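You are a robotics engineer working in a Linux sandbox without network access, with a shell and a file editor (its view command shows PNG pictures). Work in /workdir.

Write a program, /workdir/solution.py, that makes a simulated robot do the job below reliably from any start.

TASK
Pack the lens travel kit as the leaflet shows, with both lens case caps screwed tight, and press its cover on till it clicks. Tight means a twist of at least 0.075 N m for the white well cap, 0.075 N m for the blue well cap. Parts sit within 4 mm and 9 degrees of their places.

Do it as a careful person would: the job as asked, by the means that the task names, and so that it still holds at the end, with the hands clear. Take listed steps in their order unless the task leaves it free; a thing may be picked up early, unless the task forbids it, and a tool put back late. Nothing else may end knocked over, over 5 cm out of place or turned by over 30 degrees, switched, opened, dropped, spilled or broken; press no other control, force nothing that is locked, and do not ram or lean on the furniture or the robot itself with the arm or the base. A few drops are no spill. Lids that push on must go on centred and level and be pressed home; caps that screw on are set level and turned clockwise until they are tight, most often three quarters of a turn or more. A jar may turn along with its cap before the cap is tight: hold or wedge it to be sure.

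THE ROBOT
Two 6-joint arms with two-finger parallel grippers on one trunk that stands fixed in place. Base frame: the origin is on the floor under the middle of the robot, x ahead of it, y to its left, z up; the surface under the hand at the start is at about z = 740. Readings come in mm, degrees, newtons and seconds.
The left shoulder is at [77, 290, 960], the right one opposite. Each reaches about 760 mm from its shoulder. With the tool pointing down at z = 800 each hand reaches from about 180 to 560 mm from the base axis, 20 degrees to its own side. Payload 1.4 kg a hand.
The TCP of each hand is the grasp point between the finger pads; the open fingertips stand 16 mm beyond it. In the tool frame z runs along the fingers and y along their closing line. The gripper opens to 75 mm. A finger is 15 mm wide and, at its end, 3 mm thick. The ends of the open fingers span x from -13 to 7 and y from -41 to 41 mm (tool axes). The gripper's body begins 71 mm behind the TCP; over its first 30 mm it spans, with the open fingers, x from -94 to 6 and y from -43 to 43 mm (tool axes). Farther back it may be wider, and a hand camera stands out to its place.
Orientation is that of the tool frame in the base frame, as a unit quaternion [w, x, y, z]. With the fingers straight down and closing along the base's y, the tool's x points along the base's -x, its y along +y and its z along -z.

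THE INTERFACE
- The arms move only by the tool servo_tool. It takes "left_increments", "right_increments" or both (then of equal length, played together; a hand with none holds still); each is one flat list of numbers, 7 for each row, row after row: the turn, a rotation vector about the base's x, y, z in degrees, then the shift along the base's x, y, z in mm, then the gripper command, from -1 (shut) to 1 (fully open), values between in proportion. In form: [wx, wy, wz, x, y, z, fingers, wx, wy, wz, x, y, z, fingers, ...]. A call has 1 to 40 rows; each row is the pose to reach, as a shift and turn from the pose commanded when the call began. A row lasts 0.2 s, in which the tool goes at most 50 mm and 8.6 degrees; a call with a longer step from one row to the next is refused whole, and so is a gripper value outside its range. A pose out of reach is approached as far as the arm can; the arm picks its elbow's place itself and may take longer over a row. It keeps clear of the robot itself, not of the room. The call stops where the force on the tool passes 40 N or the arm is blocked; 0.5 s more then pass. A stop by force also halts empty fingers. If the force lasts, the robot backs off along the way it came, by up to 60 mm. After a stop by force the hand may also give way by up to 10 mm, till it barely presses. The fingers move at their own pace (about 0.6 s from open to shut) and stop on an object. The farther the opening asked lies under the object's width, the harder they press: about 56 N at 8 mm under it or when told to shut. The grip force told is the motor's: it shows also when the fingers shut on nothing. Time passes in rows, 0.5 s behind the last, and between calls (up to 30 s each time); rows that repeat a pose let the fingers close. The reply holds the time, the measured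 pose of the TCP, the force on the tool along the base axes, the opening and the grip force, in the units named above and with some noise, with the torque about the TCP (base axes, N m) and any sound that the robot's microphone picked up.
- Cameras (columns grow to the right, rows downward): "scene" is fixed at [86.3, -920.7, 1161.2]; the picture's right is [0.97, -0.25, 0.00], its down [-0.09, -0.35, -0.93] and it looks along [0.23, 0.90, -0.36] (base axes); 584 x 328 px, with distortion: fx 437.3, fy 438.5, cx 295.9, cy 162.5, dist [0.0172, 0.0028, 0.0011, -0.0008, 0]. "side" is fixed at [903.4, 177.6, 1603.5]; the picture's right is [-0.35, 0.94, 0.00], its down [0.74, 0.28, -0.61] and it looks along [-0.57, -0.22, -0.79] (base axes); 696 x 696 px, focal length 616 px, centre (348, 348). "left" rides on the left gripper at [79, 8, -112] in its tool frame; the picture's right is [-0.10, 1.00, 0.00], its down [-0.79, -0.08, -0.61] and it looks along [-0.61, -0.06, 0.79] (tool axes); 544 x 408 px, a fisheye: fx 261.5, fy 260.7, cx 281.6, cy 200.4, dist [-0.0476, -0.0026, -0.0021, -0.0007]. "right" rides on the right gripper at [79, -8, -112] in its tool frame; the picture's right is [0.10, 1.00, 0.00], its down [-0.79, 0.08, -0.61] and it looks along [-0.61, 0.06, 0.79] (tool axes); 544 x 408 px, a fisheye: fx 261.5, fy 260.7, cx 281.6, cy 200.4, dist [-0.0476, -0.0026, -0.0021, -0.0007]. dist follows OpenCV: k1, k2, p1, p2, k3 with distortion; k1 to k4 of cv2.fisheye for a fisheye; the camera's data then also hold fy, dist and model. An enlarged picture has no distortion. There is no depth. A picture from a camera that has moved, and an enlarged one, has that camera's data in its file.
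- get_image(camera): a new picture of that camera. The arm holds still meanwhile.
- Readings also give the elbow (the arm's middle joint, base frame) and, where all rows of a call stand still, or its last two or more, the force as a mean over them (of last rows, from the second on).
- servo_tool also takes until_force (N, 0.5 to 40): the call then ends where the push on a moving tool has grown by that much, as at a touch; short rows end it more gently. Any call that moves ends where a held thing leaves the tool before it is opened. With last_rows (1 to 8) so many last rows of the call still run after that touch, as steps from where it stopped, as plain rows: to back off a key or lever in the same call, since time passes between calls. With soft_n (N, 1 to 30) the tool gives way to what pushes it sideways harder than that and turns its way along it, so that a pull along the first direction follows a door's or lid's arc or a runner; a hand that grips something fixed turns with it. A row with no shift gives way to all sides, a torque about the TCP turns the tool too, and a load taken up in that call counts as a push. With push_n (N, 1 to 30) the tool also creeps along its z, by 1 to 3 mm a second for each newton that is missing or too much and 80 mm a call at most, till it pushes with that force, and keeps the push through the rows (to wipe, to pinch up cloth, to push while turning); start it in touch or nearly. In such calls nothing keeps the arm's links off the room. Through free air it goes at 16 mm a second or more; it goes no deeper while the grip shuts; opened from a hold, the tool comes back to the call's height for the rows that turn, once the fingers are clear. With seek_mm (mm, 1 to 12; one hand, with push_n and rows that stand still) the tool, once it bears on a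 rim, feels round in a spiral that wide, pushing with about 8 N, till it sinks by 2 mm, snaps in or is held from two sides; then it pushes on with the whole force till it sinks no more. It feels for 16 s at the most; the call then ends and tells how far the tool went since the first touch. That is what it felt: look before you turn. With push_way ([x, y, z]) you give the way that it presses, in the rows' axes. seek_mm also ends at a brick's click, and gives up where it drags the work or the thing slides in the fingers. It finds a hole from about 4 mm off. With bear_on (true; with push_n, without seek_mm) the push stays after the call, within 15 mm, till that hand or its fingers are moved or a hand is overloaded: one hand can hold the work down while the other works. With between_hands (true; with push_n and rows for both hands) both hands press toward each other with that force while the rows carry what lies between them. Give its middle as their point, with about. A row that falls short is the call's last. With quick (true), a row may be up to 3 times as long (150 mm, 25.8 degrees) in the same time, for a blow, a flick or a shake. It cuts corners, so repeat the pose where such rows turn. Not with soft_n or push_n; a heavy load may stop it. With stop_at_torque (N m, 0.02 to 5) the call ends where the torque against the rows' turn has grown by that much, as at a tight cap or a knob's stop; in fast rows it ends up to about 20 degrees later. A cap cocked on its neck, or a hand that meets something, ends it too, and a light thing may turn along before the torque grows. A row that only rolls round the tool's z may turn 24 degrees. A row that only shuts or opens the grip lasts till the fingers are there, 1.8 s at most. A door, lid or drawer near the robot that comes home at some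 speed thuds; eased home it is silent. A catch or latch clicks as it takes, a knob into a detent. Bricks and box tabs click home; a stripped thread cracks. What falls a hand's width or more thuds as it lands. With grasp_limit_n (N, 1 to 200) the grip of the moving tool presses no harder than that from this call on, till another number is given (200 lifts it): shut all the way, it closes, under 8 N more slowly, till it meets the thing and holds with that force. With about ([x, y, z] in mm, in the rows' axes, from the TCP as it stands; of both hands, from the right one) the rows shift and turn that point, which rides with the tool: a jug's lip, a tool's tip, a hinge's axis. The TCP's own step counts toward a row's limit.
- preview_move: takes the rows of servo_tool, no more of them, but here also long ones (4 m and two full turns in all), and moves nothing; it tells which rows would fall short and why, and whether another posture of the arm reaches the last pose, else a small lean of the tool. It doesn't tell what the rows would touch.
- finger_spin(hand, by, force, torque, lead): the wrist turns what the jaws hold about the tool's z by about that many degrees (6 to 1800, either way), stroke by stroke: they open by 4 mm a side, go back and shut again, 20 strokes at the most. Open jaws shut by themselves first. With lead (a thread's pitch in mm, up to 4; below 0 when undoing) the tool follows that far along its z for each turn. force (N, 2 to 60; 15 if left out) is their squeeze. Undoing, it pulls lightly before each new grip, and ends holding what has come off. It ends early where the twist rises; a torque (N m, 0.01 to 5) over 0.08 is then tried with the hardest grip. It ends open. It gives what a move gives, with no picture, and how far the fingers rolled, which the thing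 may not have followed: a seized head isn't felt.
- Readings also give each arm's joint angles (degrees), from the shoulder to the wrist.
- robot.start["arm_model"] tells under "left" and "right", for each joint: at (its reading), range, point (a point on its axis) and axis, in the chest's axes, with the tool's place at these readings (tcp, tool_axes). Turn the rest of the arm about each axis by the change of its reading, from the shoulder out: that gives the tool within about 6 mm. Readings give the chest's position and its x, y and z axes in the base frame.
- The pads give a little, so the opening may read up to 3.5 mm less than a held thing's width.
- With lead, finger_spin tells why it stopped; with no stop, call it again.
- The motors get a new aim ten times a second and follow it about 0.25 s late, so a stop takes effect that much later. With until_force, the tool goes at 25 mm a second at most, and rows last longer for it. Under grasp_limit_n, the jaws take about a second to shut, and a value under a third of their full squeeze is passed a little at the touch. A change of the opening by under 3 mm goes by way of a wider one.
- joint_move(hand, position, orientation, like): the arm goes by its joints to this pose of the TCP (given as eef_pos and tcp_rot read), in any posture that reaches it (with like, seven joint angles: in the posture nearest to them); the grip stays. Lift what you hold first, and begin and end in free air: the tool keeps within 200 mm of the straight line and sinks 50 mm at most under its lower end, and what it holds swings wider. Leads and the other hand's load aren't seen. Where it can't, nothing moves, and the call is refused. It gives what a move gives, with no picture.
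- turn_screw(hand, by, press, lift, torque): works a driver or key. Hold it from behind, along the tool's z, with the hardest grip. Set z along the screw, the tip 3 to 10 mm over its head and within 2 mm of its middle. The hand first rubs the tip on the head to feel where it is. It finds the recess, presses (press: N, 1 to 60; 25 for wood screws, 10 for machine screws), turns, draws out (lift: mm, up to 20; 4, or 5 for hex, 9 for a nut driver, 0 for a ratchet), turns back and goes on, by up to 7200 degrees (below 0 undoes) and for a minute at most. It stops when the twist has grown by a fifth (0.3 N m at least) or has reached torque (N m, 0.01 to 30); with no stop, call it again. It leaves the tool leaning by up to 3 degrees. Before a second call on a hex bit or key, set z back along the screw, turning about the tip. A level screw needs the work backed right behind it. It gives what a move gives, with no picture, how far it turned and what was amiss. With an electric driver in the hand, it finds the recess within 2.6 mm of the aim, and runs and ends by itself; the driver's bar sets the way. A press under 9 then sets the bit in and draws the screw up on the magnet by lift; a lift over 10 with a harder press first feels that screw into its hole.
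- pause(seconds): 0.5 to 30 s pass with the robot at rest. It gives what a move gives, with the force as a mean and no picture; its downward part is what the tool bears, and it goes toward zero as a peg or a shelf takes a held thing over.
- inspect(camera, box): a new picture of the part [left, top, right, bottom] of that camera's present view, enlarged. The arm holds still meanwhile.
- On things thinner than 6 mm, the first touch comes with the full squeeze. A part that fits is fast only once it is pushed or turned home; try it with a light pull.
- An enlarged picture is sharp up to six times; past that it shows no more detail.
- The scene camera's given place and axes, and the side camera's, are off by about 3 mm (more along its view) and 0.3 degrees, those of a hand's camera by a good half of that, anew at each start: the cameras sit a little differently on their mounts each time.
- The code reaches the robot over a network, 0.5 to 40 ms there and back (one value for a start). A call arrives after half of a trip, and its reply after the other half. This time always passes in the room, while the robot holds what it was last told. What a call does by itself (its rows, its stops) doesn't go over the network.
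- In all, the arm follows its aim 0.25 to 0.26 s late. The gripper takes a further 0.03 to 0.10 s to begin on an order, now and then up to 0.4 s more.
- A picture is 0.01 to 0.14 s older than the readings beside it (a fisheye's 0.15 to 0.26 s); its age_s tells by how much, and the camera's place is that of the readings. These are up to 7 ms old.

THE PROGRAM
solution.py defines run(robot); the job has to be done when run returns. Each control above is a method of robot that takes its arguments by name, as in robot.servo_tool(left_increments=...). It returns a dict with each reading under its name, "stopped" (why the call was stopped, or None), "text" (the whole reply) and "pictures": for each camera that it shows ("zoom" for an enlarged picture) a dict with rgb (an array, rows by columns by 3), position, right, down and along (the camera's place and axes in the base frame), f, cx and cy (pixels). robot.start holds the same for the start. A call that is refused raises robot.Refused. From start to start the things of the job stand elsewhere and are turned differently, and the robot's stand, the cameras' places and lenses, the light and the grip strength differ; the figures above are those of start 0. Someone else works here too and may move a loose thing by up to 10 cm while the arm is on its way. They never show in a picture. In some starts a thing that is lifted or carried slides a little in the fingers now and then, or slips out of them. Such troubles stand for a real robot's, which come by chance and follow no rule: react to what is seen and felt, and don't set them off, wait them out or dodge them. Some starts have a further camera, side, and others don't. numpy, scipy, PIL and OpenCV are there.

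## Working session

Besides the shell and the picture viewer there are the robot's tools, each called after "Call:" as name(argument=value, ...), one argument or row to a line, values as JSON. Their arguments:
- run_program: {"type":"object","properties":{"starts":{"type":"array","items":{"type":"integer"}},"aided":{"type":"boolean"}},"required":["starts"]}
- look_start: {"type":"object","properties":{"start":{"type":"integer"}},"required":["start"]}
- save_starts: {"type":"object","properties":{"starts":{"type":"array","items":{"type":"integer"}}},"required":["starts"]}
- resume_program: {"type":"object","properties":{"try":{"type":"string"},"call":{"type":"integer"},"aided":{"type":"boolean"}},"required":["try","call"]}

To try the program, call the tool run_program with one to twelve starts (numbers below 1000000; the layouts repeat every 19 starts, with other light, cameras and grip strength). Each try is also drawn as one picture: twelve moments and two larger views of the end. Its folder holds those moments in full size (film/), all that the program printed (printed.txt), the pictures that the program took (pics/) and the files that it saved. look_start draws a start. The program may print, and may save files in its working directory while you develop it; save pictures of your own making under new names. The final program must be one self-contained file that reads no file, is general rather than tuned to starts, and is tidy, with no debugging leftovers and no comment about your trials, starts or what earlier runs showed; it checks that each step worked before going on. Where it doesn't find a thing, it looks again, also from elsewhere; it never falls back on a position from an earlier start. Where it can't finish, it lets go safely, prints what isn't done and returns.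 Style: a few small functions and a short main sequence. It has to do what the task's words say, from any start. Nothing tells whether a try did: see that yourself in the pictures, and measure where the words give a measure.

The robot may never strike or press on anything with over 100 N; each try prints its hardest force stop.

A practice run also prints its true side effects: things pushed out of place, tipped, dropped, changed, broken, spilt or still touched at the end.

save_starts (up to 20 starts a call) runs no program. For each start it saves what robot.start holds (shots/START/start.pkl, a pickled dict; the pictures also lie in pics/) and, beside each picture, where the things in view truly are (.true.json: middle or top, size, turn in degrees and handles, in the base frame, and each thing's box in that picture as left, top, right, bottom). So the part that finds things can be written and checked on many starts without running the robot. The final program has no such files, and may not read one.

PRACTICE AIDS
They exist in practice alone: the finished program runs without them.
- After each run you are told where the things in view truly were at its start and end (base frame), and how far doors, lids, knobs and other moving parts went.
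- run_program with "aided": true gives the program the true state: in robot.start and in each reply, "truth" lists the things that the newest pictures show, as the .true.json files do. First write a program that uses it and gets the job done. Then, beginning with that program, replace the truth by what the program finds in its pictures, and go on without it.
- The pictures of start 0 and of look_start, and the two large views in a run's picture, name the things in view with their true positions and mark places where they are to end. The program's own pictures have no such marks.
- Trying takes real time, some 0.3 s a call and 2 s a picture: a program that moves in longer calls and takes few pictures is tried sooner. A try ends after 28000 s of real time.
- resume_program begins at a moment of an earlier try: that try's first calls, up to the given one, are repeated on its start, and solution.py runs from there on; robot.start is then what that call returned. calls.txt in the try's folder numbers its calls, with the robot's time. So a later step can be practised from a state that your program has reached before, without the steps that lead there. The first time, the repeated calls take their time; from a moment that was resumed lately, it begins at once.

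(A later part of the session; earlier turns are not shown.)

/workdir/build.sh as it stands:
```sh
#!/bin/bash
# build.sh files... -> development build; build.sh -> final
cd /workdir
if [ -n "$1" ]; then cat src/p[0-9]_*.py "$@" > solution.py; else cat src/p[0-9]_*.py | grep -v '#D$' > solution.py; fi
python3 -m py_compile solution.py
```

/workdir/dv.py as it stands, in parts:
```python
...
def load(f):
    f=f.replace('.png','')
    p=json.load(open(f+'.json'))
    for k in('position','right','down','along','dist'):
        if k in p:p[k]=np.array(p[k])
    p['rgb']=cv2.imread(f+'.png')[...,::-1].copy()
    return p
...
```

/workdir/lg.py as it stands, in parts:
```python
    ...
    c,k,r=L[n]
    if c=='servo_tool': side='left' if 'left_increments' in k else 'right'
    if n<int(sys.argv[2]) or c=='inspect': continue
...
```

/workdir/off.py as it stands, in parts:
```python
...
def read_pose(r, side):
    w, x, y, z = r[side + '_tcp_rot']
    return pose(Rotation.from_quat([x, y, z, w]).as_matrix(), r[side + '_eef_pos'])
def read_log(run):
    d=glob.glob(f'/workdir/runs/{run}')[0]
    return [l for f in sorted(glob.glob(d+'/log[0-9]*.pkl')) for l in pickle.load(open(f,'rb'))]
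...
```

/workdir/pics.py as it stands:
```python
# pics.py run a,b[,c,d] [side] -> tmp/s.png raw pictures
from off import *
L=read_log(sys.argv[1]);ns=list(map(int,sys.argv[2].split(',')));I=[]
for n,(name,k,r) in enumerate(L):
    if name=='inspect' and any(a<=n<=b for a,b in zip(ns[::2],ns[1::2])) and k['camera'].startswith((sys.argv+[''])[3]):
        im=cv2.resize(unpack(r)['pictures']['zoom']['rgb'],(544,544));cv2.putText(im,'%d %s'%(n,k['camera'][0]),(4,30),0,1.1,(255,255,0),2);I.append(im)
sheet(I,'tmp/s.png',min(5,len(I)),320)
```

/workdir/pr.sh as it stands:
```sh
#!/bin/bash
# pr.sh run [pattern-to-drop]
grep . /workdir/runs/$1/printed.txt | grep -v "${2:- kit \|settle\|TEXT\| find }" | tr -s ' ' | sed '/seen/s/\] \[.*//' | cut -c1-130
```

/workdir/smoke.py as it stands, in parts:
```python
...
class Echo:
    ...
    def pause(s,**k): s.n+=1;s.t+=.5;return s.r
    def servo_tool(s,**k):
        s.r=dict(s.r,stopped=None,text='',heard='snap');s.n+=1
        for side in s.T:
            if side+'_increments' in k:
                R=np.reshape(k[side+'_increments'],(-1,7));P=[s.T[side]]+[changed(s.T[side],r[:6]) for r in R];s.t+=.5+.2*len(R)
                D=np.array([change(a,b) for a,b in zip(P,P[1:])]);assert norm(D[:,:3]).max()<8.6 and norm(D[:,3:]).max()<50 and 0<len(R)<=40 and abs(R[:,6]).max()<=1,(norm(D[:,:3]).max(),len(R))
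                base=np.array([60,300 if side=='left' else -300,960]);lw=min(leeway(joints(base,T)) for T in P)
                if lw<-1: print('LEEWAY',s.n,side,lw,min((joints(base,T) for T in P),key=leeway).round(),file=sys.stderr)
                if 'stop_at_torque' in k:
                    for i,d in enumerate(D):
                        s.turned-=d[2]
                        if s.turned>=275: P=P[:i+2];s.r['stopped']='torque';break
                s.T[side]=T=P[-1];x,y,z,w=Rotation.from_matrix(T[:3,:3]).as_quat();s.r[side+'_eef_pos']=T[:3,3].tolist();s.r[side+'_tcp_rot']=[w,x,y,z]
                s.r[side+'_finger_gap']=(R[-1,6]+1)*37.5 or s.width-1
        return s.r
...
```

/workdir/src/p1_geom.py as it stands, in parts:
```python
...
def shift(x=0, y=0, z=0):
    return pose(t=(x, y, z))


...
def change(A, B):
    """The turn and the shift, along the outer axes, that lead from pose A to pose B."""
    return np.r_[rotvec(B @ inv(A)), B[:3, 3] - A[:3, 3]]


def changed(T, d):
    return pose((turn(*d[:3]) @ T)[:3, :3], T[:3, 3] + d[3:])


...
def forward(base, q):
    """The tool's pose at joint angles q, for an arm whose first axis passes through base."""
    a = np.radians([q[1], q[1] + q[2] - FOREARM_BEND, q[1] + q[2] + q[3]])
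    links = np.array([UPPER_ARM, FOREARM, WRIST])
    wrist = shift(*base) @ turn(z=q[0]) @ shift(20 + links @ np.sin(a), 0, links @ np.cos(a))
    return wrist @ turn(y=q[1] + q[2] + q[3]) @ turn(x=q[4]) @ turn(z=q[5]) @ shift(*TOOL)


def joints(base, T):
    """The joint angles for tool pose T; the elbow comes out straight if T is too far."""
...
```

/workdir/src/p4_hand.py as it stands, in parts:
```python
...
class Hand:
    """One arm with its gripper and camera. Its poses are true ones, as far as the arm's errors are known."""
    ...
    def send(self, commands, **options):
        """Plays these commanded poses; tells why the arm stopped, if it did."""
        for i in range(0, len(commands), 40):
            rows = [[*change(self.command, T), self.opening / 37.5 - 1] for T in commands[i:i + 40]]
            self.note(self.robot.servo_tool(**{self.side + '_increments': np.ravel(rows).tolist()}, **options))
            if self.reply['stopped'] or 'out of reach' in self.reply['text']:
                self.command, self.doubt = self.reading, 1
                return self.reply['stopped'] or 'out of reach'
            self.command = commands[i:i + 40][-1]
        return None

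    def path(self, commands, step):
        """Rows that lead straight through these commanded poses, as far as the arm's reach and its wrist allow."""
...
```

View /workdir/runs/024_start9/film.png

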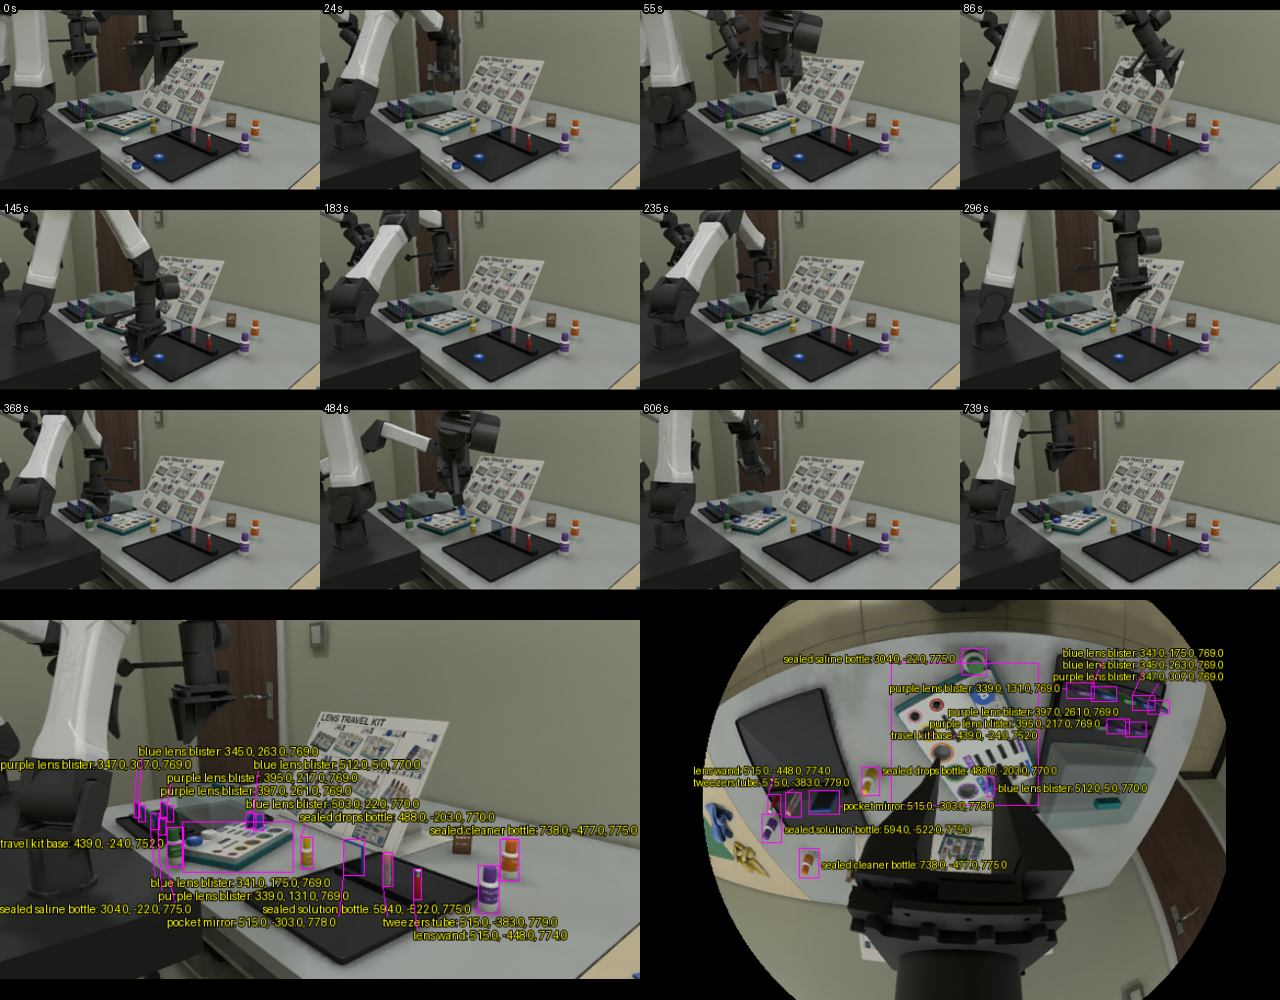

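```bash
cd /workdir; cat > cm.py <<'E'
# caches command/reading pairs: tmp/cm_RUN.pkl = list of (n, side, call, cmd pose, read pose, force, stopped, rows, stops so far)
from off import *
import os
def cm(run):
    f=f'tmp/cm_{run}.pkl'
    if os.path.exists(f): return pickle.load(open(f,'rb'))
    L=read_log(run);C={s:read_pose(L[0][2],s) for s in('left','right')};out=[];side='right';st=dict(left=0,right=0)
    for n,(c,k,r) in enumerate(L):
        P=[]
        if c=='servo_tool':
            side='left' if 'left_increments' in k else 'right'
            P=[changed(C[side],x[:6]) for x in np.reshape(k[side+'_increments'],(-1,7))];C[side]=P[-1]
        elif c!='pause': continue
        out.append((n,side,c,C[side],read_pose(r,side),np.array(r[side+'_force']),r.get('stopped'),P,st[side]))
        if r.get('stopped') or 'out of reach' in r['text']: C[side]=read_pose(r,side);st[side]+=1
    pickle.dump(out,open(f,'wb'));return out
B=dict(left=np.array([60,300,960.]),right=np.array([60,-300,960.]))
E
cat > q.py <<'E'
from cm import *
import glob
np.set_printoptions(precision=1,suppress=True,linewidth=200)
R=[]
for d in sorted(glob.glob('runs/02[34]*')):
    D=cm(d[5:])
    for a,b in zip(D,D[1:]):
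        n,s,c,C,M,F,stp,P,k=a
        if c=='pause' and b[2]!='pause' and k==0:
            q=joints(B[s],C);R.append(np.r_[q[2],joints(B[s],M)-q,change(C,M)[3:]])
            if q[2]<34: print(d[5:],n,s[0],q,R[-1][1:],F)
R=np.array(R)
for lo,hi in((0,30),(30,40),(40,50),(50,60),(60,80),(80,160)):
    m=(R[:,0]>lo)&(R[:,0]<=hi);print(lo,hi,m.sum(),R[m,1:].mean(0),R[m,1:].std(0))
E
python3 q.py
```

```text
023_start0 123 r [43.2 60.  30.5 79.3 -0.3 -1.8] [-0.  -1.6  2.8 -1.4  0.2  0.1 -0.9 -1.9  1.1] [-2.5 -2.4 -0.7]
023_start0 140 r [43.5 73.3 27.3 75.7 -0.4 -1.9] [-0.  -0.5  1.1 -0.8 -0.1 -0.2  0.3  0.2 -0.1] [-1.5 -1.6  0. ]
023_start0 282 l [-35.3  63.1  26.3  68.4 -11.4 -30.4] [ 0.2  1.4 -3.4  2.2 -0.4 -0.   1.4  2.9  2.6] [ 2.3 -2.3  1.2]
023_start0 316 l [-32.8  61.8  28.3  69.6  -8.  -28.6] [ 0.4 -2.   3.8 -1.7 -0.3 -0.1 -0.6  5.5  0.3] [0.1 0.2 0.6]
023_start0 320 l [-32.7  71.8  27.6  65.8  -6.8 -28.3] [ 0.4 -0.6  0.9 -0.2 -0.1  0.4  1.   4.1  1.2] [-0.7  0.1 -0.6]
023_start0 348 l [-31.1  61.4  28.8  71.4  -7.4 -26.8] [ 0.2  1.2 -3.4  1.8 -0.3 -0.1  2.9  1.   4.5] [ 3.2 -2.1  1.7]
023_start0 383 l [-27.9  60.7  30.   73.1  -4.4 -25. ] [ 0.4 -0.5  0.3 -0.2 -0.4  0.1  2.6  3.9  2.7] [ 4.4 -1.6  1.8]
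023_start0 417 l [-36.5  61.1  28.7  77.2  -6.2 -33.3] [ 0.4 -0.2  0.1  0.1 -0.3  0.1  2.   3.9  0.9] [-2.1  1.7 -0.6]
023_start0 451 l [-33.8  60.   30.6  78.2  -3.1 -31. ] [ 0.5 -1.6  2.4 -1.2 -0.3  0.3  1.8  5.5  3.1] [0.2 0.7 1.7]
023_start0 456 l [-33.2  72.3  26.9  76.   -1.4 -30.6] [ 0.2 -0.9  2.  -1.2 -0.1  0.2  0.5  2.2 -1.3] [0.3 0.2 0.1]
023_start0 467 l [-33.1  69.5  30.1  75.5  -1.1 -30.7] [ 0.3  0.6  0.  -0.2 -0.2  0.1  0.7  2.8 -5.5] [ 2.  -0.6 -0.9]
023_start0 808 l [-36.8  55.4  30.   83.4  -3.7 -34.6] [-0.   0.5 -0.8  0.9 -0.5 -0.2 -0.7  1.7 -1.3] [-0.6 -0.7 -0.1]
023_start1 387 l [-45.   59.7  30.6  83.    7.3  52.1] [ 0.1 -0.8  0.8 -0.8  0.1  0.1  1.4 -0.9  3.4] [ 4.1 -2.6  2.7]
023_start1 775 l [-46.7  55.1  30.6  80.4  10.8  49.9] [ 0.2  0.5  0.2  0.6  0.1  0.2 -0.8  3.4 -5.7] [ 0.7  0.  -0.6]
023_start12 118 r [-16.   67.1  30.2  32.7  -9.6 -10. ] [ 0.2  0.4 -1.8  1.6  0.1  0.2 -0.4  2.   4. ] [-2.4  1.2 -0.4]
023_start12 121 r [-16.1  76.9  31.7  25.6  -9.6 -10.2] [ 0.  -1.   0.7  0.1 -0.1 -0.  -0.3  0.8  5.7] [-2.5  0.7  1.5]
023_start12 561 l [-26.   61.6  30.   63.8   2.    2.6] [  0.1   4.9  -6.1   4.   -0.4  -0.3  -1.9   2.8 -17.8] [ 9.5 -5.1  0.9]
023_start12 564 l [-25.9  58.5  32.6  61.5   2.1   2.8] [ 0.1  1.9 -2.6  1.5 -0.5 -0.1  1.2  1.5 -5.3] [-8.2  4.2 -3.8]
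023_start12 566 l [-25.9  60.3  31.6  62.8   2.2   2.6] [ 0.1  0.9 -2.1  0.9 -0.5  0.   2.8  0.9  1.5] [-0.8 -1.2  0.7]
023_start12 606 l [-25.8  69.6  32.1  57.3   2.5   1.8] [ 0.1  1.2 -0.7  0.2 -0.1  0.  -0.2  1.2 -7.7] [ 1.5  0.  -0.5]
023_start12 621 l [-25.8  71.3  30.4  57.5   1.9   0.5] [ 0.1  2.3 -4.3  2.3 -0.1  0.1  2.2  1.  -1.5] [ 8.1 -3.6  0.1]
023_start12 702 l [-25.9  69.9  33.1  59.6   1.2   0.8] [ 0.1 -0.2 -2.1  0.2 -0.5 -0.1  8.3 -1.9 12.2] [-3.3  1.4  1.1]
023_start2 112 r [-13.6  63.5  32.8  38.8  -8.1 -13. ] [ 0.3 -0.2  0.7 -0.7  0.2  0.4  0.8  2.3 -1.2] [ 2.7 -0.1  1.4]
023_start2 116 r [-13.7  74.   32.6  32.6  -8.1 -13.2] [ 0.2 -0.4 -0.  -0.1  0.   0.2  1.8  1.7  4.7] [-4.9  0.4 -0.1]
023_start2 270 l [-34.5  59.6  30.7  78.4   8.4  47.5] [ 0.1 -0.3  1.1  0.1  0.2  0.  -3.2  2.5 -2.7] [-6.6  5.4 -3. ]
023_start2 393 l [-37.1  58.4  33.5  68.2  11.5  43.4] [-0.1  0.6 -1.6  0.8 -0.1 -0.2  0.5 -1.3  2.2] [-2.9  2.4 -0.9]
023_start2 407 l [-37.   70.2  26.8  69.6  11.4  43. ] [-0.1 -0.3  0.5  0.3 -0.1 -0.2 -2.4  1.2 -0. ] [-8.9  5.3 -0.9]
023_start2 425 l [-38.7  61.5  27.   75.4  11.2  41.4] [-0.1 -0.7  1.2 -0.8  0.1 -0.1 -0.3 -0.9  1.1] [-3.   2.8 -0.6]
023_start2 458 l [-41.6  58.4  33.   74.    7.4  38.9] [-0.3  1.9 -4.2  2.3  0.2 -0.3 -0.5 -3.7  2. ] [-2.   1.6 -0.6]
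023_start2 489 l [-44.3  60.9  28.3  80.1   4.1  36.5] [ 0.1  0.6 -1.5  0.7 -0.1  0.1  1.6  0.4  1.2] [-7.3  6.6 -2.6]
023_start2 503 l [-44.7  67.6  33.1  73.9   3.4  36.1] [-0.   0.5 -0.8  0.5 -0.1 -0.1 -0.2 -0.  -0.5] [-1.9  1.6 -0.5]
023_start2 785 l [-37.5  55.1  32.7  64.5  17.7  40.8] [-0.   0.3  0.5  0.7 -0.   0.3 -3.3  2.3 -6. ] [-2.9  3.  -2.2]
024_start10 117 l [-49.4  61.5  27.7  71.   12.1  41.7] [ 0.1  1.6 -1.4  1.5 -0.2 -0.2 -1.   3.7 -8.3] [ 7.3 -6.5  1.7]
024_start10 121 l [-49.6  73.6  26.5  66.2  12.1  41.5] [ 0.1  0.4  0.1 -0.  -0.1 -0.  -0.1  1.8 -4.4] [ 2.7 -2.8 -1.2]
024_start10 128 l [-34.4  63.   24.2  80.6  13.3  48.9] [-0.  -1.5  2.4 -1.2 -0.3  0.  -0.2  1.   2.7] [-4.   3.2 -1.5]
024_start10 153 l [-35.9  67.2  34.   70.2   8.8  48. ] [ 0.  -0.4  0.8 -0.7  0.  -0.1  0.4 -0.  -0.2] [-1.8  1.4 -0.3]
024_start10 207 r [-6.  66.2 21.2 68.7 -3.2 -7.7] [ -0.1   3.5  -4.    2.9   0.1  -0.2  -4.4  -1.1 -14.4] [ 6.  -0.3 -0.8]
024_start12 112 r [-16.   65.6  33.   31.4  -9.7 -10.1] [ 0.3  0.2 -1.3  1.2  0.2 -0.4  0.2  2.2  3.7] [-4.2  1.2 -0.7]
024_start12 116 r [-16.2  76.5  32.   25.8  -9.8 -10.3] [-0.1  0.  -1.   1.1 -0.2 -0.2 -0.4 -0.1  3.3] [-3.3 -0.1  1.1]
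024_start12 374 l [-24.3  60.9  29.2  85.9  -9.2 -84.2] [  0.3   3.2  -2.9   2.3  -0.1   0.1  -2.7   4.2 -15. ] [12.2 -4.8  0.5]
024_start12 378 l [-24.3  71.1  28.9  82.   -8.7 -84.2] [ 0.3 -0.9  1.3 -0.5 -0.2  0.2  0.3  3.1  1.9] [ 4.5 -1.6  1.7]
024_start12 638 l [-27.8  72.1  27.6  82.9  -4.4 -86.4] [ 0.4  0.2 -0.2  0.2  0.1  0.5  1.   3.4 -0.7] [ 6.8 -3.2  0.4]
024_start12 652 l [-25.6  69.8  32.6  78.7   1.1 -84.3] [ 0.3  1.7 -2.2  1.3  0.1  0.4  0.1  2.  -5.1] [ 0.9  0.8 -1.4]
024_start12 665 l [-24.5  73.6  21.4  85.7   3.4 -82.3] [ 0.2  3.2 -4.4  3.1  0.   0.3 -4.   3.6 -8.8] [ 2.2 -1.6 -2. ]
024_start17 8 r [31.1 61.  30.9 82.4 -0.4 36.8] [ 0.2 -0.3  1.1 -0.4 -0.3 -0.  -2.9  1.2 -1.7] [-8.2 -5.  -4.1]
024_start17 17 r [ 34.3  66.5  25.1  64.5 -12.9 -29.2] [-0.  -0.6  0.5 -0.2  0.2  0.4  0.3 -0.6  3.8] [-2.8 -2.4  0.2]
024_start17 22 r [ 39.5  65.6  26.7  75.9   0.3 -80.3] [-0.2  1.7 -2.8  1.6 -0.4  0.2  0.5 -0.8 -2.6] [5.1 3.8 1. ]
024_start17 125 r [ 34.6  59.7  30.8  73.  -11.4 -41. ] [-0.3 -0.9  1.7 -1.  -0.5 -0.3  0.8 -1.3  0.7] [-9.1 -6.4 -3.6]
024_start17 141 r [ 36.   73.8  24.4  72.2  -7.8 -40.2] [ 0.   0.9 -3.5  1.7 -0.1 -0.1  2.4  2.7  7.4] [-5.4 -4.6  0.3]
024_start17 154 r [ 36.2  71.3  29.4  69.2  -6.5 -40.1] [ 0.   0.4 -0.   0.3 -0.1  0.1 -2.3 -0.7 -3.5] [ 3.9  2.2 -0.3]
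024_start17 166 r [ 37.1  73.2  25.7  70.9  -4.3 -39.5] [ 0.  -0.5  1.2 -0.9  0.2  0.2  0.3 -0.2 -0.9] [ 1.6  1.1 -0.8]
024_start17 180 r [ 34.7  73.3  23.4  77.7 -15.2 -71.4] [ 0.  -1.8  4.5 -2.3  0.2  0.3 -2.7 -1.9 -4. ] [ 4.   4.2 -1. ]
024_start18 91 r [28.  61.2 30.1 83.2 -5.8 98.4] [ 0.2 -0.5  0.2 -0.4  0.1 -0.   0.6  1.7  3.5] [-4.1 -1.1 -1.4]
024_start18 123 r [28.  62.2 28.2 84.1 -5.9 98.3] [ 0.1  0.4 -0.2 -0.1  0.5  0.1  0.9 -0.3 -3. ] [-0.5  0.5 -0.6]
024_start18 153 r [ 33.2  67.7  33.7  79.5   8.1 116.2] [ 0.  -0.3  1.1 -0.4  0.   0.  -1.6 -1.  -2.1] [ 2.7  1.5 -1.1]
024_start9 307 l [-37.6  61.5  33.4  57.6 -26.2 -44.4] [ 0.4  1.7 -3.1  2.8  0.   0.  -0.1  4.8 -2.2] [ 5.8 -5.7  1.8]
024_start9 312 l [-37.9  73.   29.   56.4 -25.9 -44.4] [ 0.2 -1.4  1.1 -0.9 -0.1  0.   3.3 -0.3  9. ] [-10.7   9.4  -0.3]
0 30 28 [ 0.1  0.4 -0.5  0.4 -0.1  0.1 -0.   1.6 -1.6] [0.2 1.7 2.5 1.5 0.2 0.2 2.  2.  6.2]
30 40 67 [ 0.1  0.2 -0.4  0.3 -0.   0.1  0.4  0.7 -0.3] [0.2 0.9 1.6 1.  0.3 0.2 2.  1.8 3.9]
40 50 55 [ 0.1  0.1  0.2 -0.2 -0.   0.1  0.   0.7 -2. ] [0.2 0.7 1.  0.6 0.3 0.2 1.8 1.8 3.8]
50 60 37 [ 0.   0.1  0.1  0.  -0.   0.  -0.3  0.3 -1. ] [0.2 0.7 0.7 0.4 0.2 0.2 1.5 1.6 4.1]
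60 80 71 [-0.  -0.1  0.1 -0.1 -0.   0.1 -0.1 -0.1 -0.2] [0.2 0.5 0.5 0.4 0.3 0.2 1.1 1.5 2.9]
80 160 398 [ 0.   0.1 -0.1 -0.1 -0.1  0.   0.5  0.5 -0.5] [0.3 0.4 0.4 0.4 0.3 0.4 1.5 1.4 1.8]
```

```bash
cd /workdir && cat > cq.py <<'E'
# cq.py run a b : commanded vs read joints
from cm import *
np.set_printoptions(precision=1,suppress=True,linewidth=200)
for n,s,c,C,M,F,stp,P,k in cm(sys.argv[1]):
    if int(sys.argv[2])<=n<=int(sys.argv[3]):
        q=joints(B[s],C);print(n,s[0],len(P),M[:3,3].round(),q.round(),'min e %.0f'%min([joints(B[s],T)[2] for T in P+[C]]),'dq',joints(B[s],M)-q,'dx',change(C,M)[3:],F.round(),(stp or '')[:40])
E
python3 cq.py 024_start10 202 212 | tr -s ' '; ./pr.sh 024_start10 ' kit \|TEXT\| find \|flown' | awk '/^== blue cap/{p=1} /^== blue blis/{p=0} /^== mirror/{p=1} p' | head -40; grep -m22 ' find ' runs/024_start10/printed.txt | grep cap
```

```text
202 l 34 [299. 364. 970.] [ 41. -9. 122. 71. 54. 99.] min e 21 dq [-0.1 0.1 1.1 -1.6 -0.3 0.5] dx [ 0.8 1.1 -5.3] [ 1. -3. -2.] 
203 l 0 [299. 364. 970.] [ 41. -9. 122. 71. 54. 99.] min e 122 dq [-0. 0.1 1. -1.5 -0.3 0.6] dx [ 0.8 1.2 -5.3] [-0. 1. 1.] 
204 r 14 [ 615. -357. 900.] [-6. 66. 21. 69. -3. -8.] min e 21 dq [-0.2 0.5 -1.2 1.4 0.1 -0. ] dx [-3.1 -1.5 -0.2] [-5. 0. -0.] 
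205 r 0 [ 610. -356. 880.] [-6. 66. 21. 69. -3. -8.] min e 21 dq [-0.1 2.8 -1.7 2.4 0.1 -0.1] dx [ -8.3 -0.8 -19.7] [ 7. -1. -3.] 
206 r 0 [ 614. -357. 886.] [-6. 66. 21. 69. -3. -8.] min e 21 dq [-0.1 3.1 -3.3 2.5 0.1 -0.2] dx [ -4.5 -1.2 -14.5] [ 7. -2. -1.] 
207 r 0 [ 614. -356. 886.] [-6. 66. 21. 69. -3. -8.] min e 21 dq [-0.1 3.5 -4. 2.9 0.1 -0.2] dx [ -4.4 -1.1 -14.4] [ 6. -0. -1.] 
209 r 2 [ 614. -357. 893.] [-6. 66. 21. 69. -3. -8.] min e 21 dq [-0.2 1.4 -1.4 1.5 -0. -0.2] dx [-3.7 -1.2 -7.3] [ 2. -0. -1.] 
210 r 6 [ 616. -356. 946.] [-6. 58. 26. 67. -3. -8.] min e 23 dq [ 0.1 2.8 -4.5 2.5 0.2 0.1] dx [ 0.6 0.3 -5.1] [-5. 0. -2.] 
211 r 11 [ 409. -116. 896.] [ 28. 15. 105. 35. -11. -50.] min e 22 dq [-0.3 -0.1 3.4 -1.1 0.3 0.4] dx [-11.1 -9.3 -16.7] [-3. -3. -3.] stopped in row 11 (right hand): the arm 
212 r 12 [ 312. -288. 978.] [-24. -19. 130. 56. -52. -72.] min e 108 dq [ 2.3 -1.3 -1.1 -3.2 0.3 5.5] dx [10.5 5.4 11.8] [ 4. -1. 1.] 
== blue cap 201 right cost 7.4 width 32 tilt 25 z 20 [ 623.44 -350.11 744.06] 
 pre 0.00 0.29 [0. 0. 0. 0. 0. 0.] z 744.1
The blue cap: it is not where it was.
TROUBLE 208
GIVEUP the right arm was stopped: stopped in row 11 (right hand): the arm was blocked; the commanded pose is now the measured one
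== mirror 480 right cost 2.6 width 5 tilt 35 z 62 [ 570.78 -198.65 745.08] 
 pre 0.97 1.00 [ 0.01 -0.18 0.66 3.77 0.36 -0.7 ] z 744.4
 pre 1.00 0.93 [ 0.01 0.02 0.89 -0.91 -2.65 3.12] z 747.5
 settle [ 2.77 -0.31 -0.94]
 settle [-4.13 -0.54 -5.28]
 settle [ 3.43 -0.28 4.76]
 settle [-3.52 -0.66 -3.96]
 gap 4.1 52.2
 seen 0.75 [85
 seen 0.70 [91, 95
 peck [ 0 -1] [0. 0.] [-0.21 0.07 0.44 -2.65 -4.09 14.41]
 peck [ 0 -1] [-0.49 -0.63] [-0.47 -0.11 0.21 -1.52 -5.41 14.08]
 peck [ 0 -1] [1.12 0.17] [ 0.07 -0.16 0.2 -0.86 -2.72 14.39]
 seen 0.68 [94, 87
 peck [ 0 -1] [0. 0.] [-0.16 -0.12 -0.11 0.37 -1.81 13. ]
 peck [ 0 -1] [ 0.36 -1.56] [-0.42 -0.23 0.4 -2.21 -6.76 13.05]
 peck [ 0 -1] [0.9 1.55] [ 0.76 -0.32 0.12 -0.73 3.96 13.45]
 seen 0.64 [97, 92
 peck [ 0 -1] [0. 0.] [-0.73 -1.44 -0.01 5.16 -3.26 3.93]
 home [ 1.53 0.68 -0.06 -2.17 3.78 12.78]
 peck [ 0 -1] [ 1.9 -0.93] [-0.25 -0.38 0.17 0.49 -4.5 11.94]
 peck [ 0 -1] [-0.81 2.11] [-1.41 -2.22 0.07 5.99 -6.29 -1.92]
 home [ 4.18 2.71 0.58 -13.48 14.9 24.99]
 seen 0.57 [107, 75
 peck [ 0 -1] [0. 0.] [-2.08 -2.65 -0.45 12.23 -8.48 -3.92]
 home [ 1.17 0.72 -0. -1.97 4.43 9.2 ]
 peck [ 0 -1] [2.29 1.06] [-0.29 -1.74 -0.29 7.4 -1.89 1.53]
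 home [ 1.68 0.28 -0.1 -1.84 6.37 8.93]
 peck [ 0 -1] [-2.52 0.82] [ -4.11 -4.1 -0.28 14.22 -18.78 -18.98]
 home [ 1.65 0.35 0.24 -4.24 4.79 0.7 ]
 seen 0.10 [120, 86
The mirror: it does not sit in its place.
TROUBLE 565
GIVEUP the mirror is not in sight
Stopped: too many rounds. Not done: blue cap, mirror, wipes, tweezers tube, wand, solution bottle, saline bottle, cleaner bottle, 
  find white cap 0.80 [ 421. -112.  741.] 0.29 [396.  -4. 742.]
  find blue cap 0.70 [ 623. -350.  744.] 0.33 [369.  -9. 744.]
```

```bash
cd /workdir && ./pr.sh 024_start18 ' kit \|TEXT\| find \|flown\|settle\| pre \|gap' | awk '/^== mirror/{p=1} /^== solution/{p=0} /^== cover/{p=1} p' | head -70; cat pk.py
```

```text
== mirror 526 right cost 0.3 width 5 tilt 5 z 61 [ 463.93 -253.99 742.6 ] 
 seen 0.68 [56
 seen 0.77 [55, 91
 peck [0 1] [0. 0.] [-0.48 0.89 -0.19 -3.4 0.25 15.78]
 peck [0 1] [0.43 0.68] [-0.63 0.88 -0.45 -3.36 -0.11 15.69]
 peck [0 1] [-1.09 -0.29] [-0.24 0.99 -0.28 -3.72 1. 15.58]
 seen 0.77 [55, 89
 peck [0 1] [0. 0.] [-0.19 0.89 -0.05 -3.33 1.71 16.4 ]
 peck [0 1] [-0.51 1.51] [-0.35 0.88 -0.33 -3.26 1.24 16.1 ]
 peck [0 1] [-0.73 -1.63] [-0.02 0.74 -0.02 -2.91 1.32 16.19]
 seen 0.77 [55, 87
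 peck [0 1] [0. 0.] [-0.02 0.74 -0.25 -3.66 0.58 15.82]
 peck [0 1] [-1.99 0.73] [-0.5 0.7 -0.42 -4.91 0.09 16.16]
 peck [0 1] [ 1.02 -2.02] [ 0.45 0.78 0.12 -0.3 0. 0.03]
 home [-0.05 0.01 0. 0.28 -0.11 -0.07]
 seen 0.82 [120, 112
== wipes 585 right cost 0.8 width 12 tilt 5 z 55 [ 430.01 -177.5 738.96] 
 seen 0.77 [62
 seen 0.88 [61, 32
 peck [ 1 -1] [0. 0.] [-0.46 -0.79 -0.09 2.13 -2.08 -0.55]
 home [ 0.16 -0.42 0.05 0.46 -1.53 -0.17]
 seen 0.86 [120, 67
== tweezers tube 615 right cost 0.3 width 14 tilt 5 z 64 [ 460.61 -333.51 747.62] 
 seen 0.72 [113
 seen 0.80 [115, 108
 peck [0 0] [0. 0.] [-0.33 0.38 0. -3.87 -0.27 16.31]
 peck [0 0] [-0.54 0.59] [-0.23 0.33 0.11 -2.59 -0.47 16.32]
 peck [0 0] [-0.01 -1.13] [-0.12 0.28 0.15 -1.97 -0.82 16.53]
 seen 0.76 [114, 106
 peck [0 0] [0. 0.] [-0.47 0.47 -0.15 -2.55 -1.36 15.53]
 peck [0 0] [-1.6 -0.1] [-0.36 0.41 -0.02 -4.27 -2.87 15.57]
 peck [0 0] [ 1.38 -1.13] [-0.11 0.94 0.33 -1.26 -0.31 -0.68]
 home [ 0.34 0.34 -0.19 0.03 0.47 -0.9 ]
 seen 0.86 [198, 175
== wand 661 right cost 2.4 width 12 tilt 10 z 40 [ 460.85 -398.23 747.74] 
 seen 0.88 [102
 seen 0.84 [79, 57
 peck [0 0] [0. 0.] [ 0.03 0.16 0.08 -1.74 2.54 16.46]
 peck [0 0] [-0.18 0.78] [ 0.15 0.06 0.06 -1.59 1.24 16.59]
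 peck [0 0] [-0.57 -0.98] [ 0.12 0.52 0.03 -4.36 -0.41 16.63]
 seen 0.89 [80, 58
 peck [0 0] [0. 0.] [-0. 0.49 0.1 -2.41 -0.24 16.54]
 peck [0 0] [-1.43 0.71] [ 0.1 0.6 0.04 -4.93 -0.2 16.16]
 peck [0 0] [ 0.63 -1.67] [ 0.11 0.62 -0.05 -2.83 -0.67 16.25]
 seen 0.91 [84, 54
 peck [0 0] [0. 0.] [ 0.36 0.69 -0. -0.91 -0.18 0.17]
 home [ 0.18 -0. -0.12 1.11 0.08 -0.12]
 seen 0.86 [163, 123
== cover 843 left cost 0.3 width 15 tilt 10 z 92 [470.4 266.45 741.16] 
 seen 0.84 [57
 seen 0.81 [58, 28
 peck [0 0] [0. 0.] [ 0.35 -0.48 0.23 2.72 3.98 7.14]
 peck [0 0] [0.43 0.68] [ 0.43 -0.56 0.22 2.12 5.79 8.35]
 peck [0 0] [-1.09 -0.29] [ 0.07 -0.27 -0.08 -0.59 1.37 -0.86]
 home [-0.43 -0.14 -0.13 -0.38 0.4 0.5 ]
 seen 0.92 [112, 93
calls 884 real 1905 cpu 109 
# pk.py run : kinematic estimate of the held part against the truth, at each call of each peck
from rp import *
np.set_printoptions(precision=1,suppress=True,linewidth=200,sign=' ',floatmode='fixed')
run=sys.argv[1]
d=f'/workdir/runs/{run}';s=open(d+'/solution.py').read().split('import pickle, traceback')[0]
G={};exec(compile(s,'sol','exec'),G);R=Replay(run);G['REC']=R
C=pickle.load(open(d+'/search.pkl','rb'));G['search']=lambda v,p,*a:[G['Find'](*x) for x in C[(R.n,p.name)]]
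S={};sh=G['sight_held'];OUT=[]
def note(tag):
    b,h,p,held=S['x'];tr=R.L[R.n][2]['truth'];K=[t for t in R.L[0][2]['truth'] if 'kit' in t['name']][0];K=shift(*K['centre'][:2],764)@turn(z=K['yaw'])
    E=inv(b.kit.pose)@h.pose@held;c=apply(E,[0,0,p.size[2]/2]);t=min(tr,key=lambda t:norm(apply(inv(K),t['centre'])-c));tc=apply(inv(K),t['centre'])
    OUT.append(dict(n=R.n,tag=tag,name=p.name,side=h.side,est=c-p.seat[:3,3],true=tc-p.seat[:3,3],q=h.q,qc=joints(h.base,h.command),play=h.play,K=K,foot=E[:3,3]-p.seat[:3,3],tilt=t['tilt'],yaw=t['yaw']-heading(K)))
def sh2(b,h,p,held,w):
    r=sh(b,h,p,held,w);S['x']=b,h,p,r
    if len(w)>1: note('hover')
    return r
G['sight_held']=sh2;pk=G['peck'];mv=G['Hand'].move
def pk2(*a):
    def mv2(*a,**k): mv(*a,**k);note('peck')
    G['Hand'].move=mv2
    try: return pk(*a)
    finally: G['Hand'].move=mv
G['peck']=pk2
try:
    with contextlib.redirect_stdout(io.StringIO()): G['run'](R)
except (Done,Exception) as e: print('end:',repr(e))
pickle.dump(OUT,open(f'tmp/pk_{run}.pkl','wb'))
```

```bash
cd /workdir && cat > q.py <<'E'
import glob,re,numpy as np
np.set_printoptions(precision=2,suppress=True,linewidth=200)
num=lambda l:np.array(re.findall(r'-?\d+\.\d*',l[l.index('['):l.index(']')]),float)
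A=[]
for d in sorted(glob.glob('runs/02[34]*')):
    L=[l.strip() for l in open(d+'/printed.txt') if l.strip()];L=L[[l.startswith('==') for l in L].index(True):]
    for side in('left','right'):
        R=np.array([np.r_[num(a),num(b)] for a,b in zip(L,L[1:]) if a.startswith('flown') and b.startswith('kit '+side) and float(b.split()[2])>.6])
        if len(R)<4: continue
        for r in R:
            if abs(r[5])>7.5: print(d[5:],side,r[:6],r[6:])
        A.append(R-np.median(R,0))
A=np.vstack(A)
for i in range(6): print(i,'sd %.2f %.2f corr %.2f slope %.2f'%(A[:,i].std(),A[:,6+i].std(),np.corrcoef(A[:,i],A[:,6+i])[0,1],np.polyfit(A[:,i],A[:,6+i],1)[0]))
E
python3 q.py; python3 pics.py 024_start10 208,208
```

```text
023_start0 right [-0.68  0.29 -1.09 -0.65 -2.71 -8.23] [ 0.    0.02  0.12 -0.91  0.66 -0.06]
024_start10 left [-1.19 -3.76 -0.11 11.81 -3.98 10.85] [ 0.15  0.52 -0.1  -0.86  0.95 -0.2 ]
024_start12 left [  1.18   2.4    0.22  -2.68   4.2  -15.01] [-0.12 -0.15  0.21  1.21 -0.42  2.3 ]
0 sd 0.41 0.08 corr -0.32 slope -0.07
1 sd 0.57 0.09 corr -0.28 slope -0.04
2 sd 0.43 0.13 corr 0.08 slope 0.02
3 sd 1.69 0.66 corr -0.20 slope -0.08
4 sd 1.61 0.70 corr -0.33 slope -0.14
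5 sd 3.32 0.34 corr -0.44 slope -0.04
```

View /workdir/tmp/s.png

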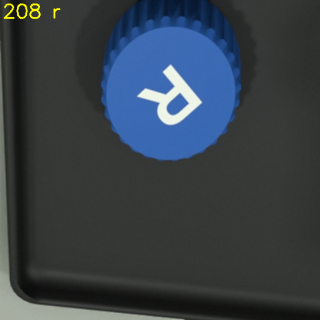

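```bash
cd /workdir && cat > e12.py <<'E'

def run(robot):
    h=Hand(robot,'right');out=[]
    def note(tag):
        qc=joints(h.base,h.command);out.append((tag,qc,h.q-qc,change(h.command,h.reading),np.array(h.reply['right_force']),h.reply['time']))
    def at(e,pitch):
        b=e-13.76;j2=72-b/2
        return forward(h.base,[-5,j2,e,pitch-j2-e,0,0])
    for pitch in(160,112):
        for e in(45,33,27,22,18):
            for slow in(0,1):
                h.send(h.path([shift(x=-150)@at(e,pitch)],40))
                T=at(e,pitch);tag=(pitch,e,slow)
                if slow:
                    rows=[shift(x=-d)@T for d in(110,70,40,25,15,9,5,3,1.5,.7,.3,0)]
                else: rows=h.path([T],40)
                h.send(rows);note(tag+('move',))
                for k in range(3):
                    for _ in range(2): h.note(robot.pause(seconds=.5));note(tag+('pause',))
                    if k<2: h.send([h.command]*(2,10)[k]);note(tag+('still',))
    pickle.dump(out,open('out.pkl','wb'))
E
sed -i "s/'\\\\n'\*3000/' '*3000/" rec.py; tail -2 rec.py; ./build.sh e12.py rec.py; python3 - <<'E'
from off import *
for e in (45,18):
  for p in (160,112):
    b=e-13.76;j2=72-b/2;print(forward((60,-300,960),[-5,j2,e,p-j2-e,0,0])[:3,3])
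E
```

```text
    robot.flush()
    print(err+' '*3000+'calls %d real %.0f cpu %.0f'%(robot.n,time.time()-t0,time.process_time()),err[-80:])
[ 590.68 -346.43  875.79]
[ 755.53 -360.85  985.83]
[ 609.25 -348.05  878.97]
[ 774.09 -362.48  989.02]
```

Call:
run_program(
  starts=[10],
  aided=true,
)

```text
start 10: the program ran to its end; ended at 265 s after 200 calls; force stops 0; side effects: none; picture: runs/025_start10/film.png
truly, at the start (base frame, mm): travel kit base middle [540.0, 28.0, 752.0], turned -97.0 degrees; blue lens blister middle [459.0, 388.0, 769.0], turned -91.0 degrees; purple lens blister middle [458.0, 344.0, 769.0], turned -91.0 degrees; purple lens blister middle [458.0, 300.0, 769.0], turned -91.0 degrees; blue lens blister middle [457.0, 212.0, 769.0], turned -91.0 degrees; purple lens blister middle [407.0, 389.0, 769.0], turned -91.0 degrees; blue lens blister middle [406.0, 345.0, 769.0], turned -91.0 degrees; blue lens blister middle [405.0, 257.0, 769.0], turned -91.0 degrees; purple lens blister middle [405.0, 213.0, 769.0], turned -91.0 degrees; sealed solution bottle middle [388.0, -327.0, 779.0], turned -70.0 degrees; sealed saline bottle middle [400.0, -461.0, 775.0], turned 124.0 degrees; sealed cleaner bottle middle [810.0, -287.0, 775.0], turned 73.0 degrees; sealed drops bottle middle [470.0, -353.0, 774.0], turned 83.0 degrees; tweezers tube middle [565.0, -283.0, 779.0], turned -90.0 degrees; lens wand middle [565.0, -348.0, 774.0], turned -90.0 degrees; pocket mirror middle [565.0, -203.0, 778.0], turned -90.0 degrees
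truly, at the end (base frame, mm): travel kit base middle [540.0, 28.0, 752.0], turned -97.0 degrees; blue lens blister middle [459.0, 388.0, 769.0], turned -91.0 degrees; purple lens blister middle [458.0, 344.0, 769.0], turned -91.0 degrees; purple lens blister middle [458.0, 300.0, 769.0], turned -91.0 degrees; blue lens blister middle [457.0, 212.0, 769.0], turned -91.0 degrees; purple lens blister middle [407.0, 389.0, 769.0], turned -91.0 degrees; blue lens blister middle [406.0, 345.0, 769.0], turned -91.0 degrees; blue lens blister middle [405.0, 257.0, 769.0], turned -91.0 degrees; purple lens blister middle [405.0, 213.0, 769.0], turned -91.0 degrees; sealed solution bottle middle [388.0, -327.0, 779.0], turned -70.0 degrees; sealed saline bottle middle [400.0, -461.0, 775.0], turned 124.0 degrees; sealed cleaner bottle middle [810.0, -287.0, 775.0], turned 73.0 degrees; sealed drops bottle middle [470.0, -353.0, 774.0], turned 83.0 degrees; tweezers tube middle [565.0, -283.0, 779.0], turned -90.0 degrees; lens wand middle [565.0, -348.0, 774.0], turned -90.0 degrees; pocket mirror middle [565.0, -203.0, 778.0], turned -90.0 degrees
                                                                                                                                                                                                                                                                                                                                                                                                                                                                                                                                                                                                                                                                                                                                                                                                                                                                                                                                                                                                                                                                                                                                                                                                                                                                                     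                                                                                                                                                                                                                                                                                                                                                                                                                                                                                                                                                                                                                                                                                                                                                                                                                                                                                                                                                                                                                                                                                                                                                                                                                                                                                     calls 200 real 221 cpu 1
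```

```bash
cd /workdir && cat > q.py <<'E'
import pickle,numpy as np,itertools
O=pickle.load(open('runs/025_start10/out.pkl','rb'))
for k,g in itertools.groupby(O,key=lambda o:o[0][:3]):
    g=list(g);print(k,'dz',*['%.0f'%o[3][5] for o in g],'| dx',*['%.0f'%o[3][3] for o in g],'| de',*['%.1f'%o[2][2] for o in g],'| Fx',*['%.0f'%o[4][0] for o in g])
E
python3 q.py; grep TEXT runs/025_start10/printed.txt | head -3 | cut -c1-200
```

```text
(160, 45, 0) dz -1 3 3 3 3 3 3 3 3 | dx -3 1 1 1 1 1 0 0 0 | de -0.0 -1.0 -0.9 -0.9 -0.8 -0.7 -0.8 -0.7 -0.7 | Fx -12 7 7 6 6 6 7 6 5
(160, 45, 1) dz 3 3 3 3 3 3 3 3 3 | dx 0 0 0 0 0 0 0 0 0 | de 0.6 0.6 0.6 0.6 0.6 0.6 0.6 0.6 0.6 | Fx -3 -3 -3 -2 -3 -4 -3 -4 -3
(160, 33, 0) dz -2 -10 -13 -13 -13 -13 -12 -12 -12 | dx -3 -4 -6 -6 -6 -6 -6 -6 -6 | de 1.2 -0.2 -0.1 0.1 0.0 0.0 0.1 0.1 0.1 | Fx -13 14 13 13 14 12 12 12 12
(160, 33, 1) dz 7 7 7 7 7 7 6 6 6 | dx 3 3 3 3 3 3 3 3 3 | de -0.4 -0.2 -0.8 -0.6 -0.4 -0.3 -0.7 -0.5 -0.4 | Fx -9 3 4 4 4 3 3 4 3
(160, 27, 0) dz -6 -13 -13 -15 -15 -15 -15 -15 -15 | dx -3 -4 -4 -5 -5 -5 -5 -5 -5 | de -1.5 -2.0 -1.5 -1.5 -1.3 -1.3 -1.4 -1.4 -1.5 | Fx -8 14 12 11 12 11 11 10 11
(160, 27, 1) dz 4 2 1 1 1 1 1 1 1 | dx 0 -1 -1 -1 -1 -1 -1 -1 -2 | de -0.0 -0.4 -0.3 -0.1 -0.0 0.0 -0.6 -0.4 -0.1 | Fx 6 6 6 6 6 6 6 5 5
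(160, 22, 0) dz 0 -20 -15 -17 -17 -17 -17 -17 -17 | dx -0 -9 -5 -6 -6 -6 -6 -6 -6 | de 0.2 -1.5 0.7 0.7 0.6 0.5 0.5 0.7 0.6 | Fx -5 10 9 11 10 10 10 10 9
(160, 22, 1) dz 0 5 5 3 3 3 3 3 3 | dx 0 4 4 2 2 2 2 2 2 | de 0.0 -4.0 -4.0 1.3 1.2 1.1 0.9 0.9 0.7 | Fx 5 4 5 7 5 6 6 5 4
(160, 18, 0) dz 0 -10 -8 -10 -10 -10 -10 -10 -10 | dx 0 -7 -3 -5 -5 -5 -5 -5 -5 | de 0.0 -1.0 -1.3 -2.2 -2.3 -2.4 -0.6 -0.6 -0.7 | Fx 5 9 9 9 8 9 8 9 9
(160, 18, 1) dz 0 2 2 0 0 0 1 1 1 | dx 0 3 3 2 2 2 2 2 2 | de 0.0 -4.4 -4.4 -0.1 -0.3 -0.3 -0.6 -0.8 -0.8 | Fx 4 4 4 4 4 5 4 4 4
(112, 45, 0) dz -13 -19 -19 -19 -19 -19 -19 -19 -19 | dx 3 2 2 2 2 2 2 2 2 | de -5.9 -6.2 -6.1 -6.1 -6.1 -6.1 -6.1 -6.1 -6.1 | Fx -9 8 4 4 4 4 4 4 4
(112, 45, 1) dz -7 -7 -7 -7 -7 -7 -7 -7 -7 | dx 3 3 3 3 3 3 3 3 3 | de -6.0 -6.0 -6.0 -6.0 -6.0 -6.0 -5.9 -6.0 -6.0 | Fx -2 -3 -3 -3 -3 -3 -3 -3 -2
(112, 33, 0) dz -17 -41 -32 -32 -35 -35 -35 -35 -35 | dx 3 -0 2 2 1 1 1 1 1 | de -15.1 -16.0 -15.5 -16.3 -14.6 -13.9 -14.2 -14.3 -14.3 | Fx -3 6 6 6 6 6 6 6 6
(112, 33, 1) dz -3 -9 -9 -9 -10 -10 -10 -10 -10 | dx 1 0 0 0 0 0 0 0 0 | de -8.3 -7.8 -8.2 -8.1 -8.0 -7.7 -7.3 -7.2 -7.9 | Fx 2 6 6 6 6 6 5 6 6
(112, 27, 0) dz -8 -44 -32 -35 -35 -35 -35 -35 -35 | dx -0 -4 -1 -2 -2 -2 -2 -2 -2 | de -10.3 -12.4 -10.3 -10.7 -10.1 -10.3 -10.8 -10.1 -10.4 | Fx -2 4 4 4 5 4 4 4 6
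(112, 27, 1) dz 0 -6 -2 -2 -2 -2 -2 -2 -2 | dx 0 -1 -0 -0 -0 -0 -0 -0 -0 | de 0.0 -0.2 -2.7 -2.7 0.3 0.4 -0.8 -1.2 -2.7 | Fx -2 -5 -4 -4 -4 -4 -4 -4 -3
(112, 22, 0) dz -26 -45 -37 -36 -40 -40 -39 -39 -39 | dx -3 -5 -3 -3 -3 -3 -3 -3 -3 | de -0.2 -2.2 -1.0 -1.1 -1.4 -1.4 -1.6 -1.6 -1.3 | Fx 8 9 9 8 9 8 10 9 8
(112, 22, 1) dz 0 -1 -5 -5 -5 -4 -4 -4 -4 | dx 0 2 2 2 2 2 2 2 2 | de 0.0 -4.1 -0.8 -0.7 -0.9 -1.1 -1.5 -0.8 -0.8 | Fx 3 3 4 3 4 3 4 2 4
(112, 18, 0) dz 0 -34 -23 -22 -26 -25 -25 -25 -25 | dx 0 -4 -2 -2 -2 -2 -2 -2 -2 | de 0.0 -1.8 -2.6 -0.3 -1.0 -1.2 -1.5 -1.7 -2.0 | Fx -2 7 5 5 6 6 5 5 5
(112, 18, 1) dz 0 21 21 21 20 20 20 20 20 | dx 0 4 4 4 4 4 4 4 4 | de 0.0 3.7 4.1 0.8 1.9 3.2 3.0 3.3 0.0 | Fx 3 2 2 1 1 1 0 1 1
   TEXT 71 servo_tool ['stopped in row 4 (right hand): the arm was blocked; the commanded pose is now the measured one']
   TEXT 72 servo_tool ["right hand out of reach, approached as far as the arm can: row 8 (row 8: the arm can't take that pose from this posture; short by 3.0 mm and 0.0 degrees)"]
   TEXT 81 servo_tool ['stopped in row 4 (right hand): the arm was blocked; the commanded pose is now the measured one']
```

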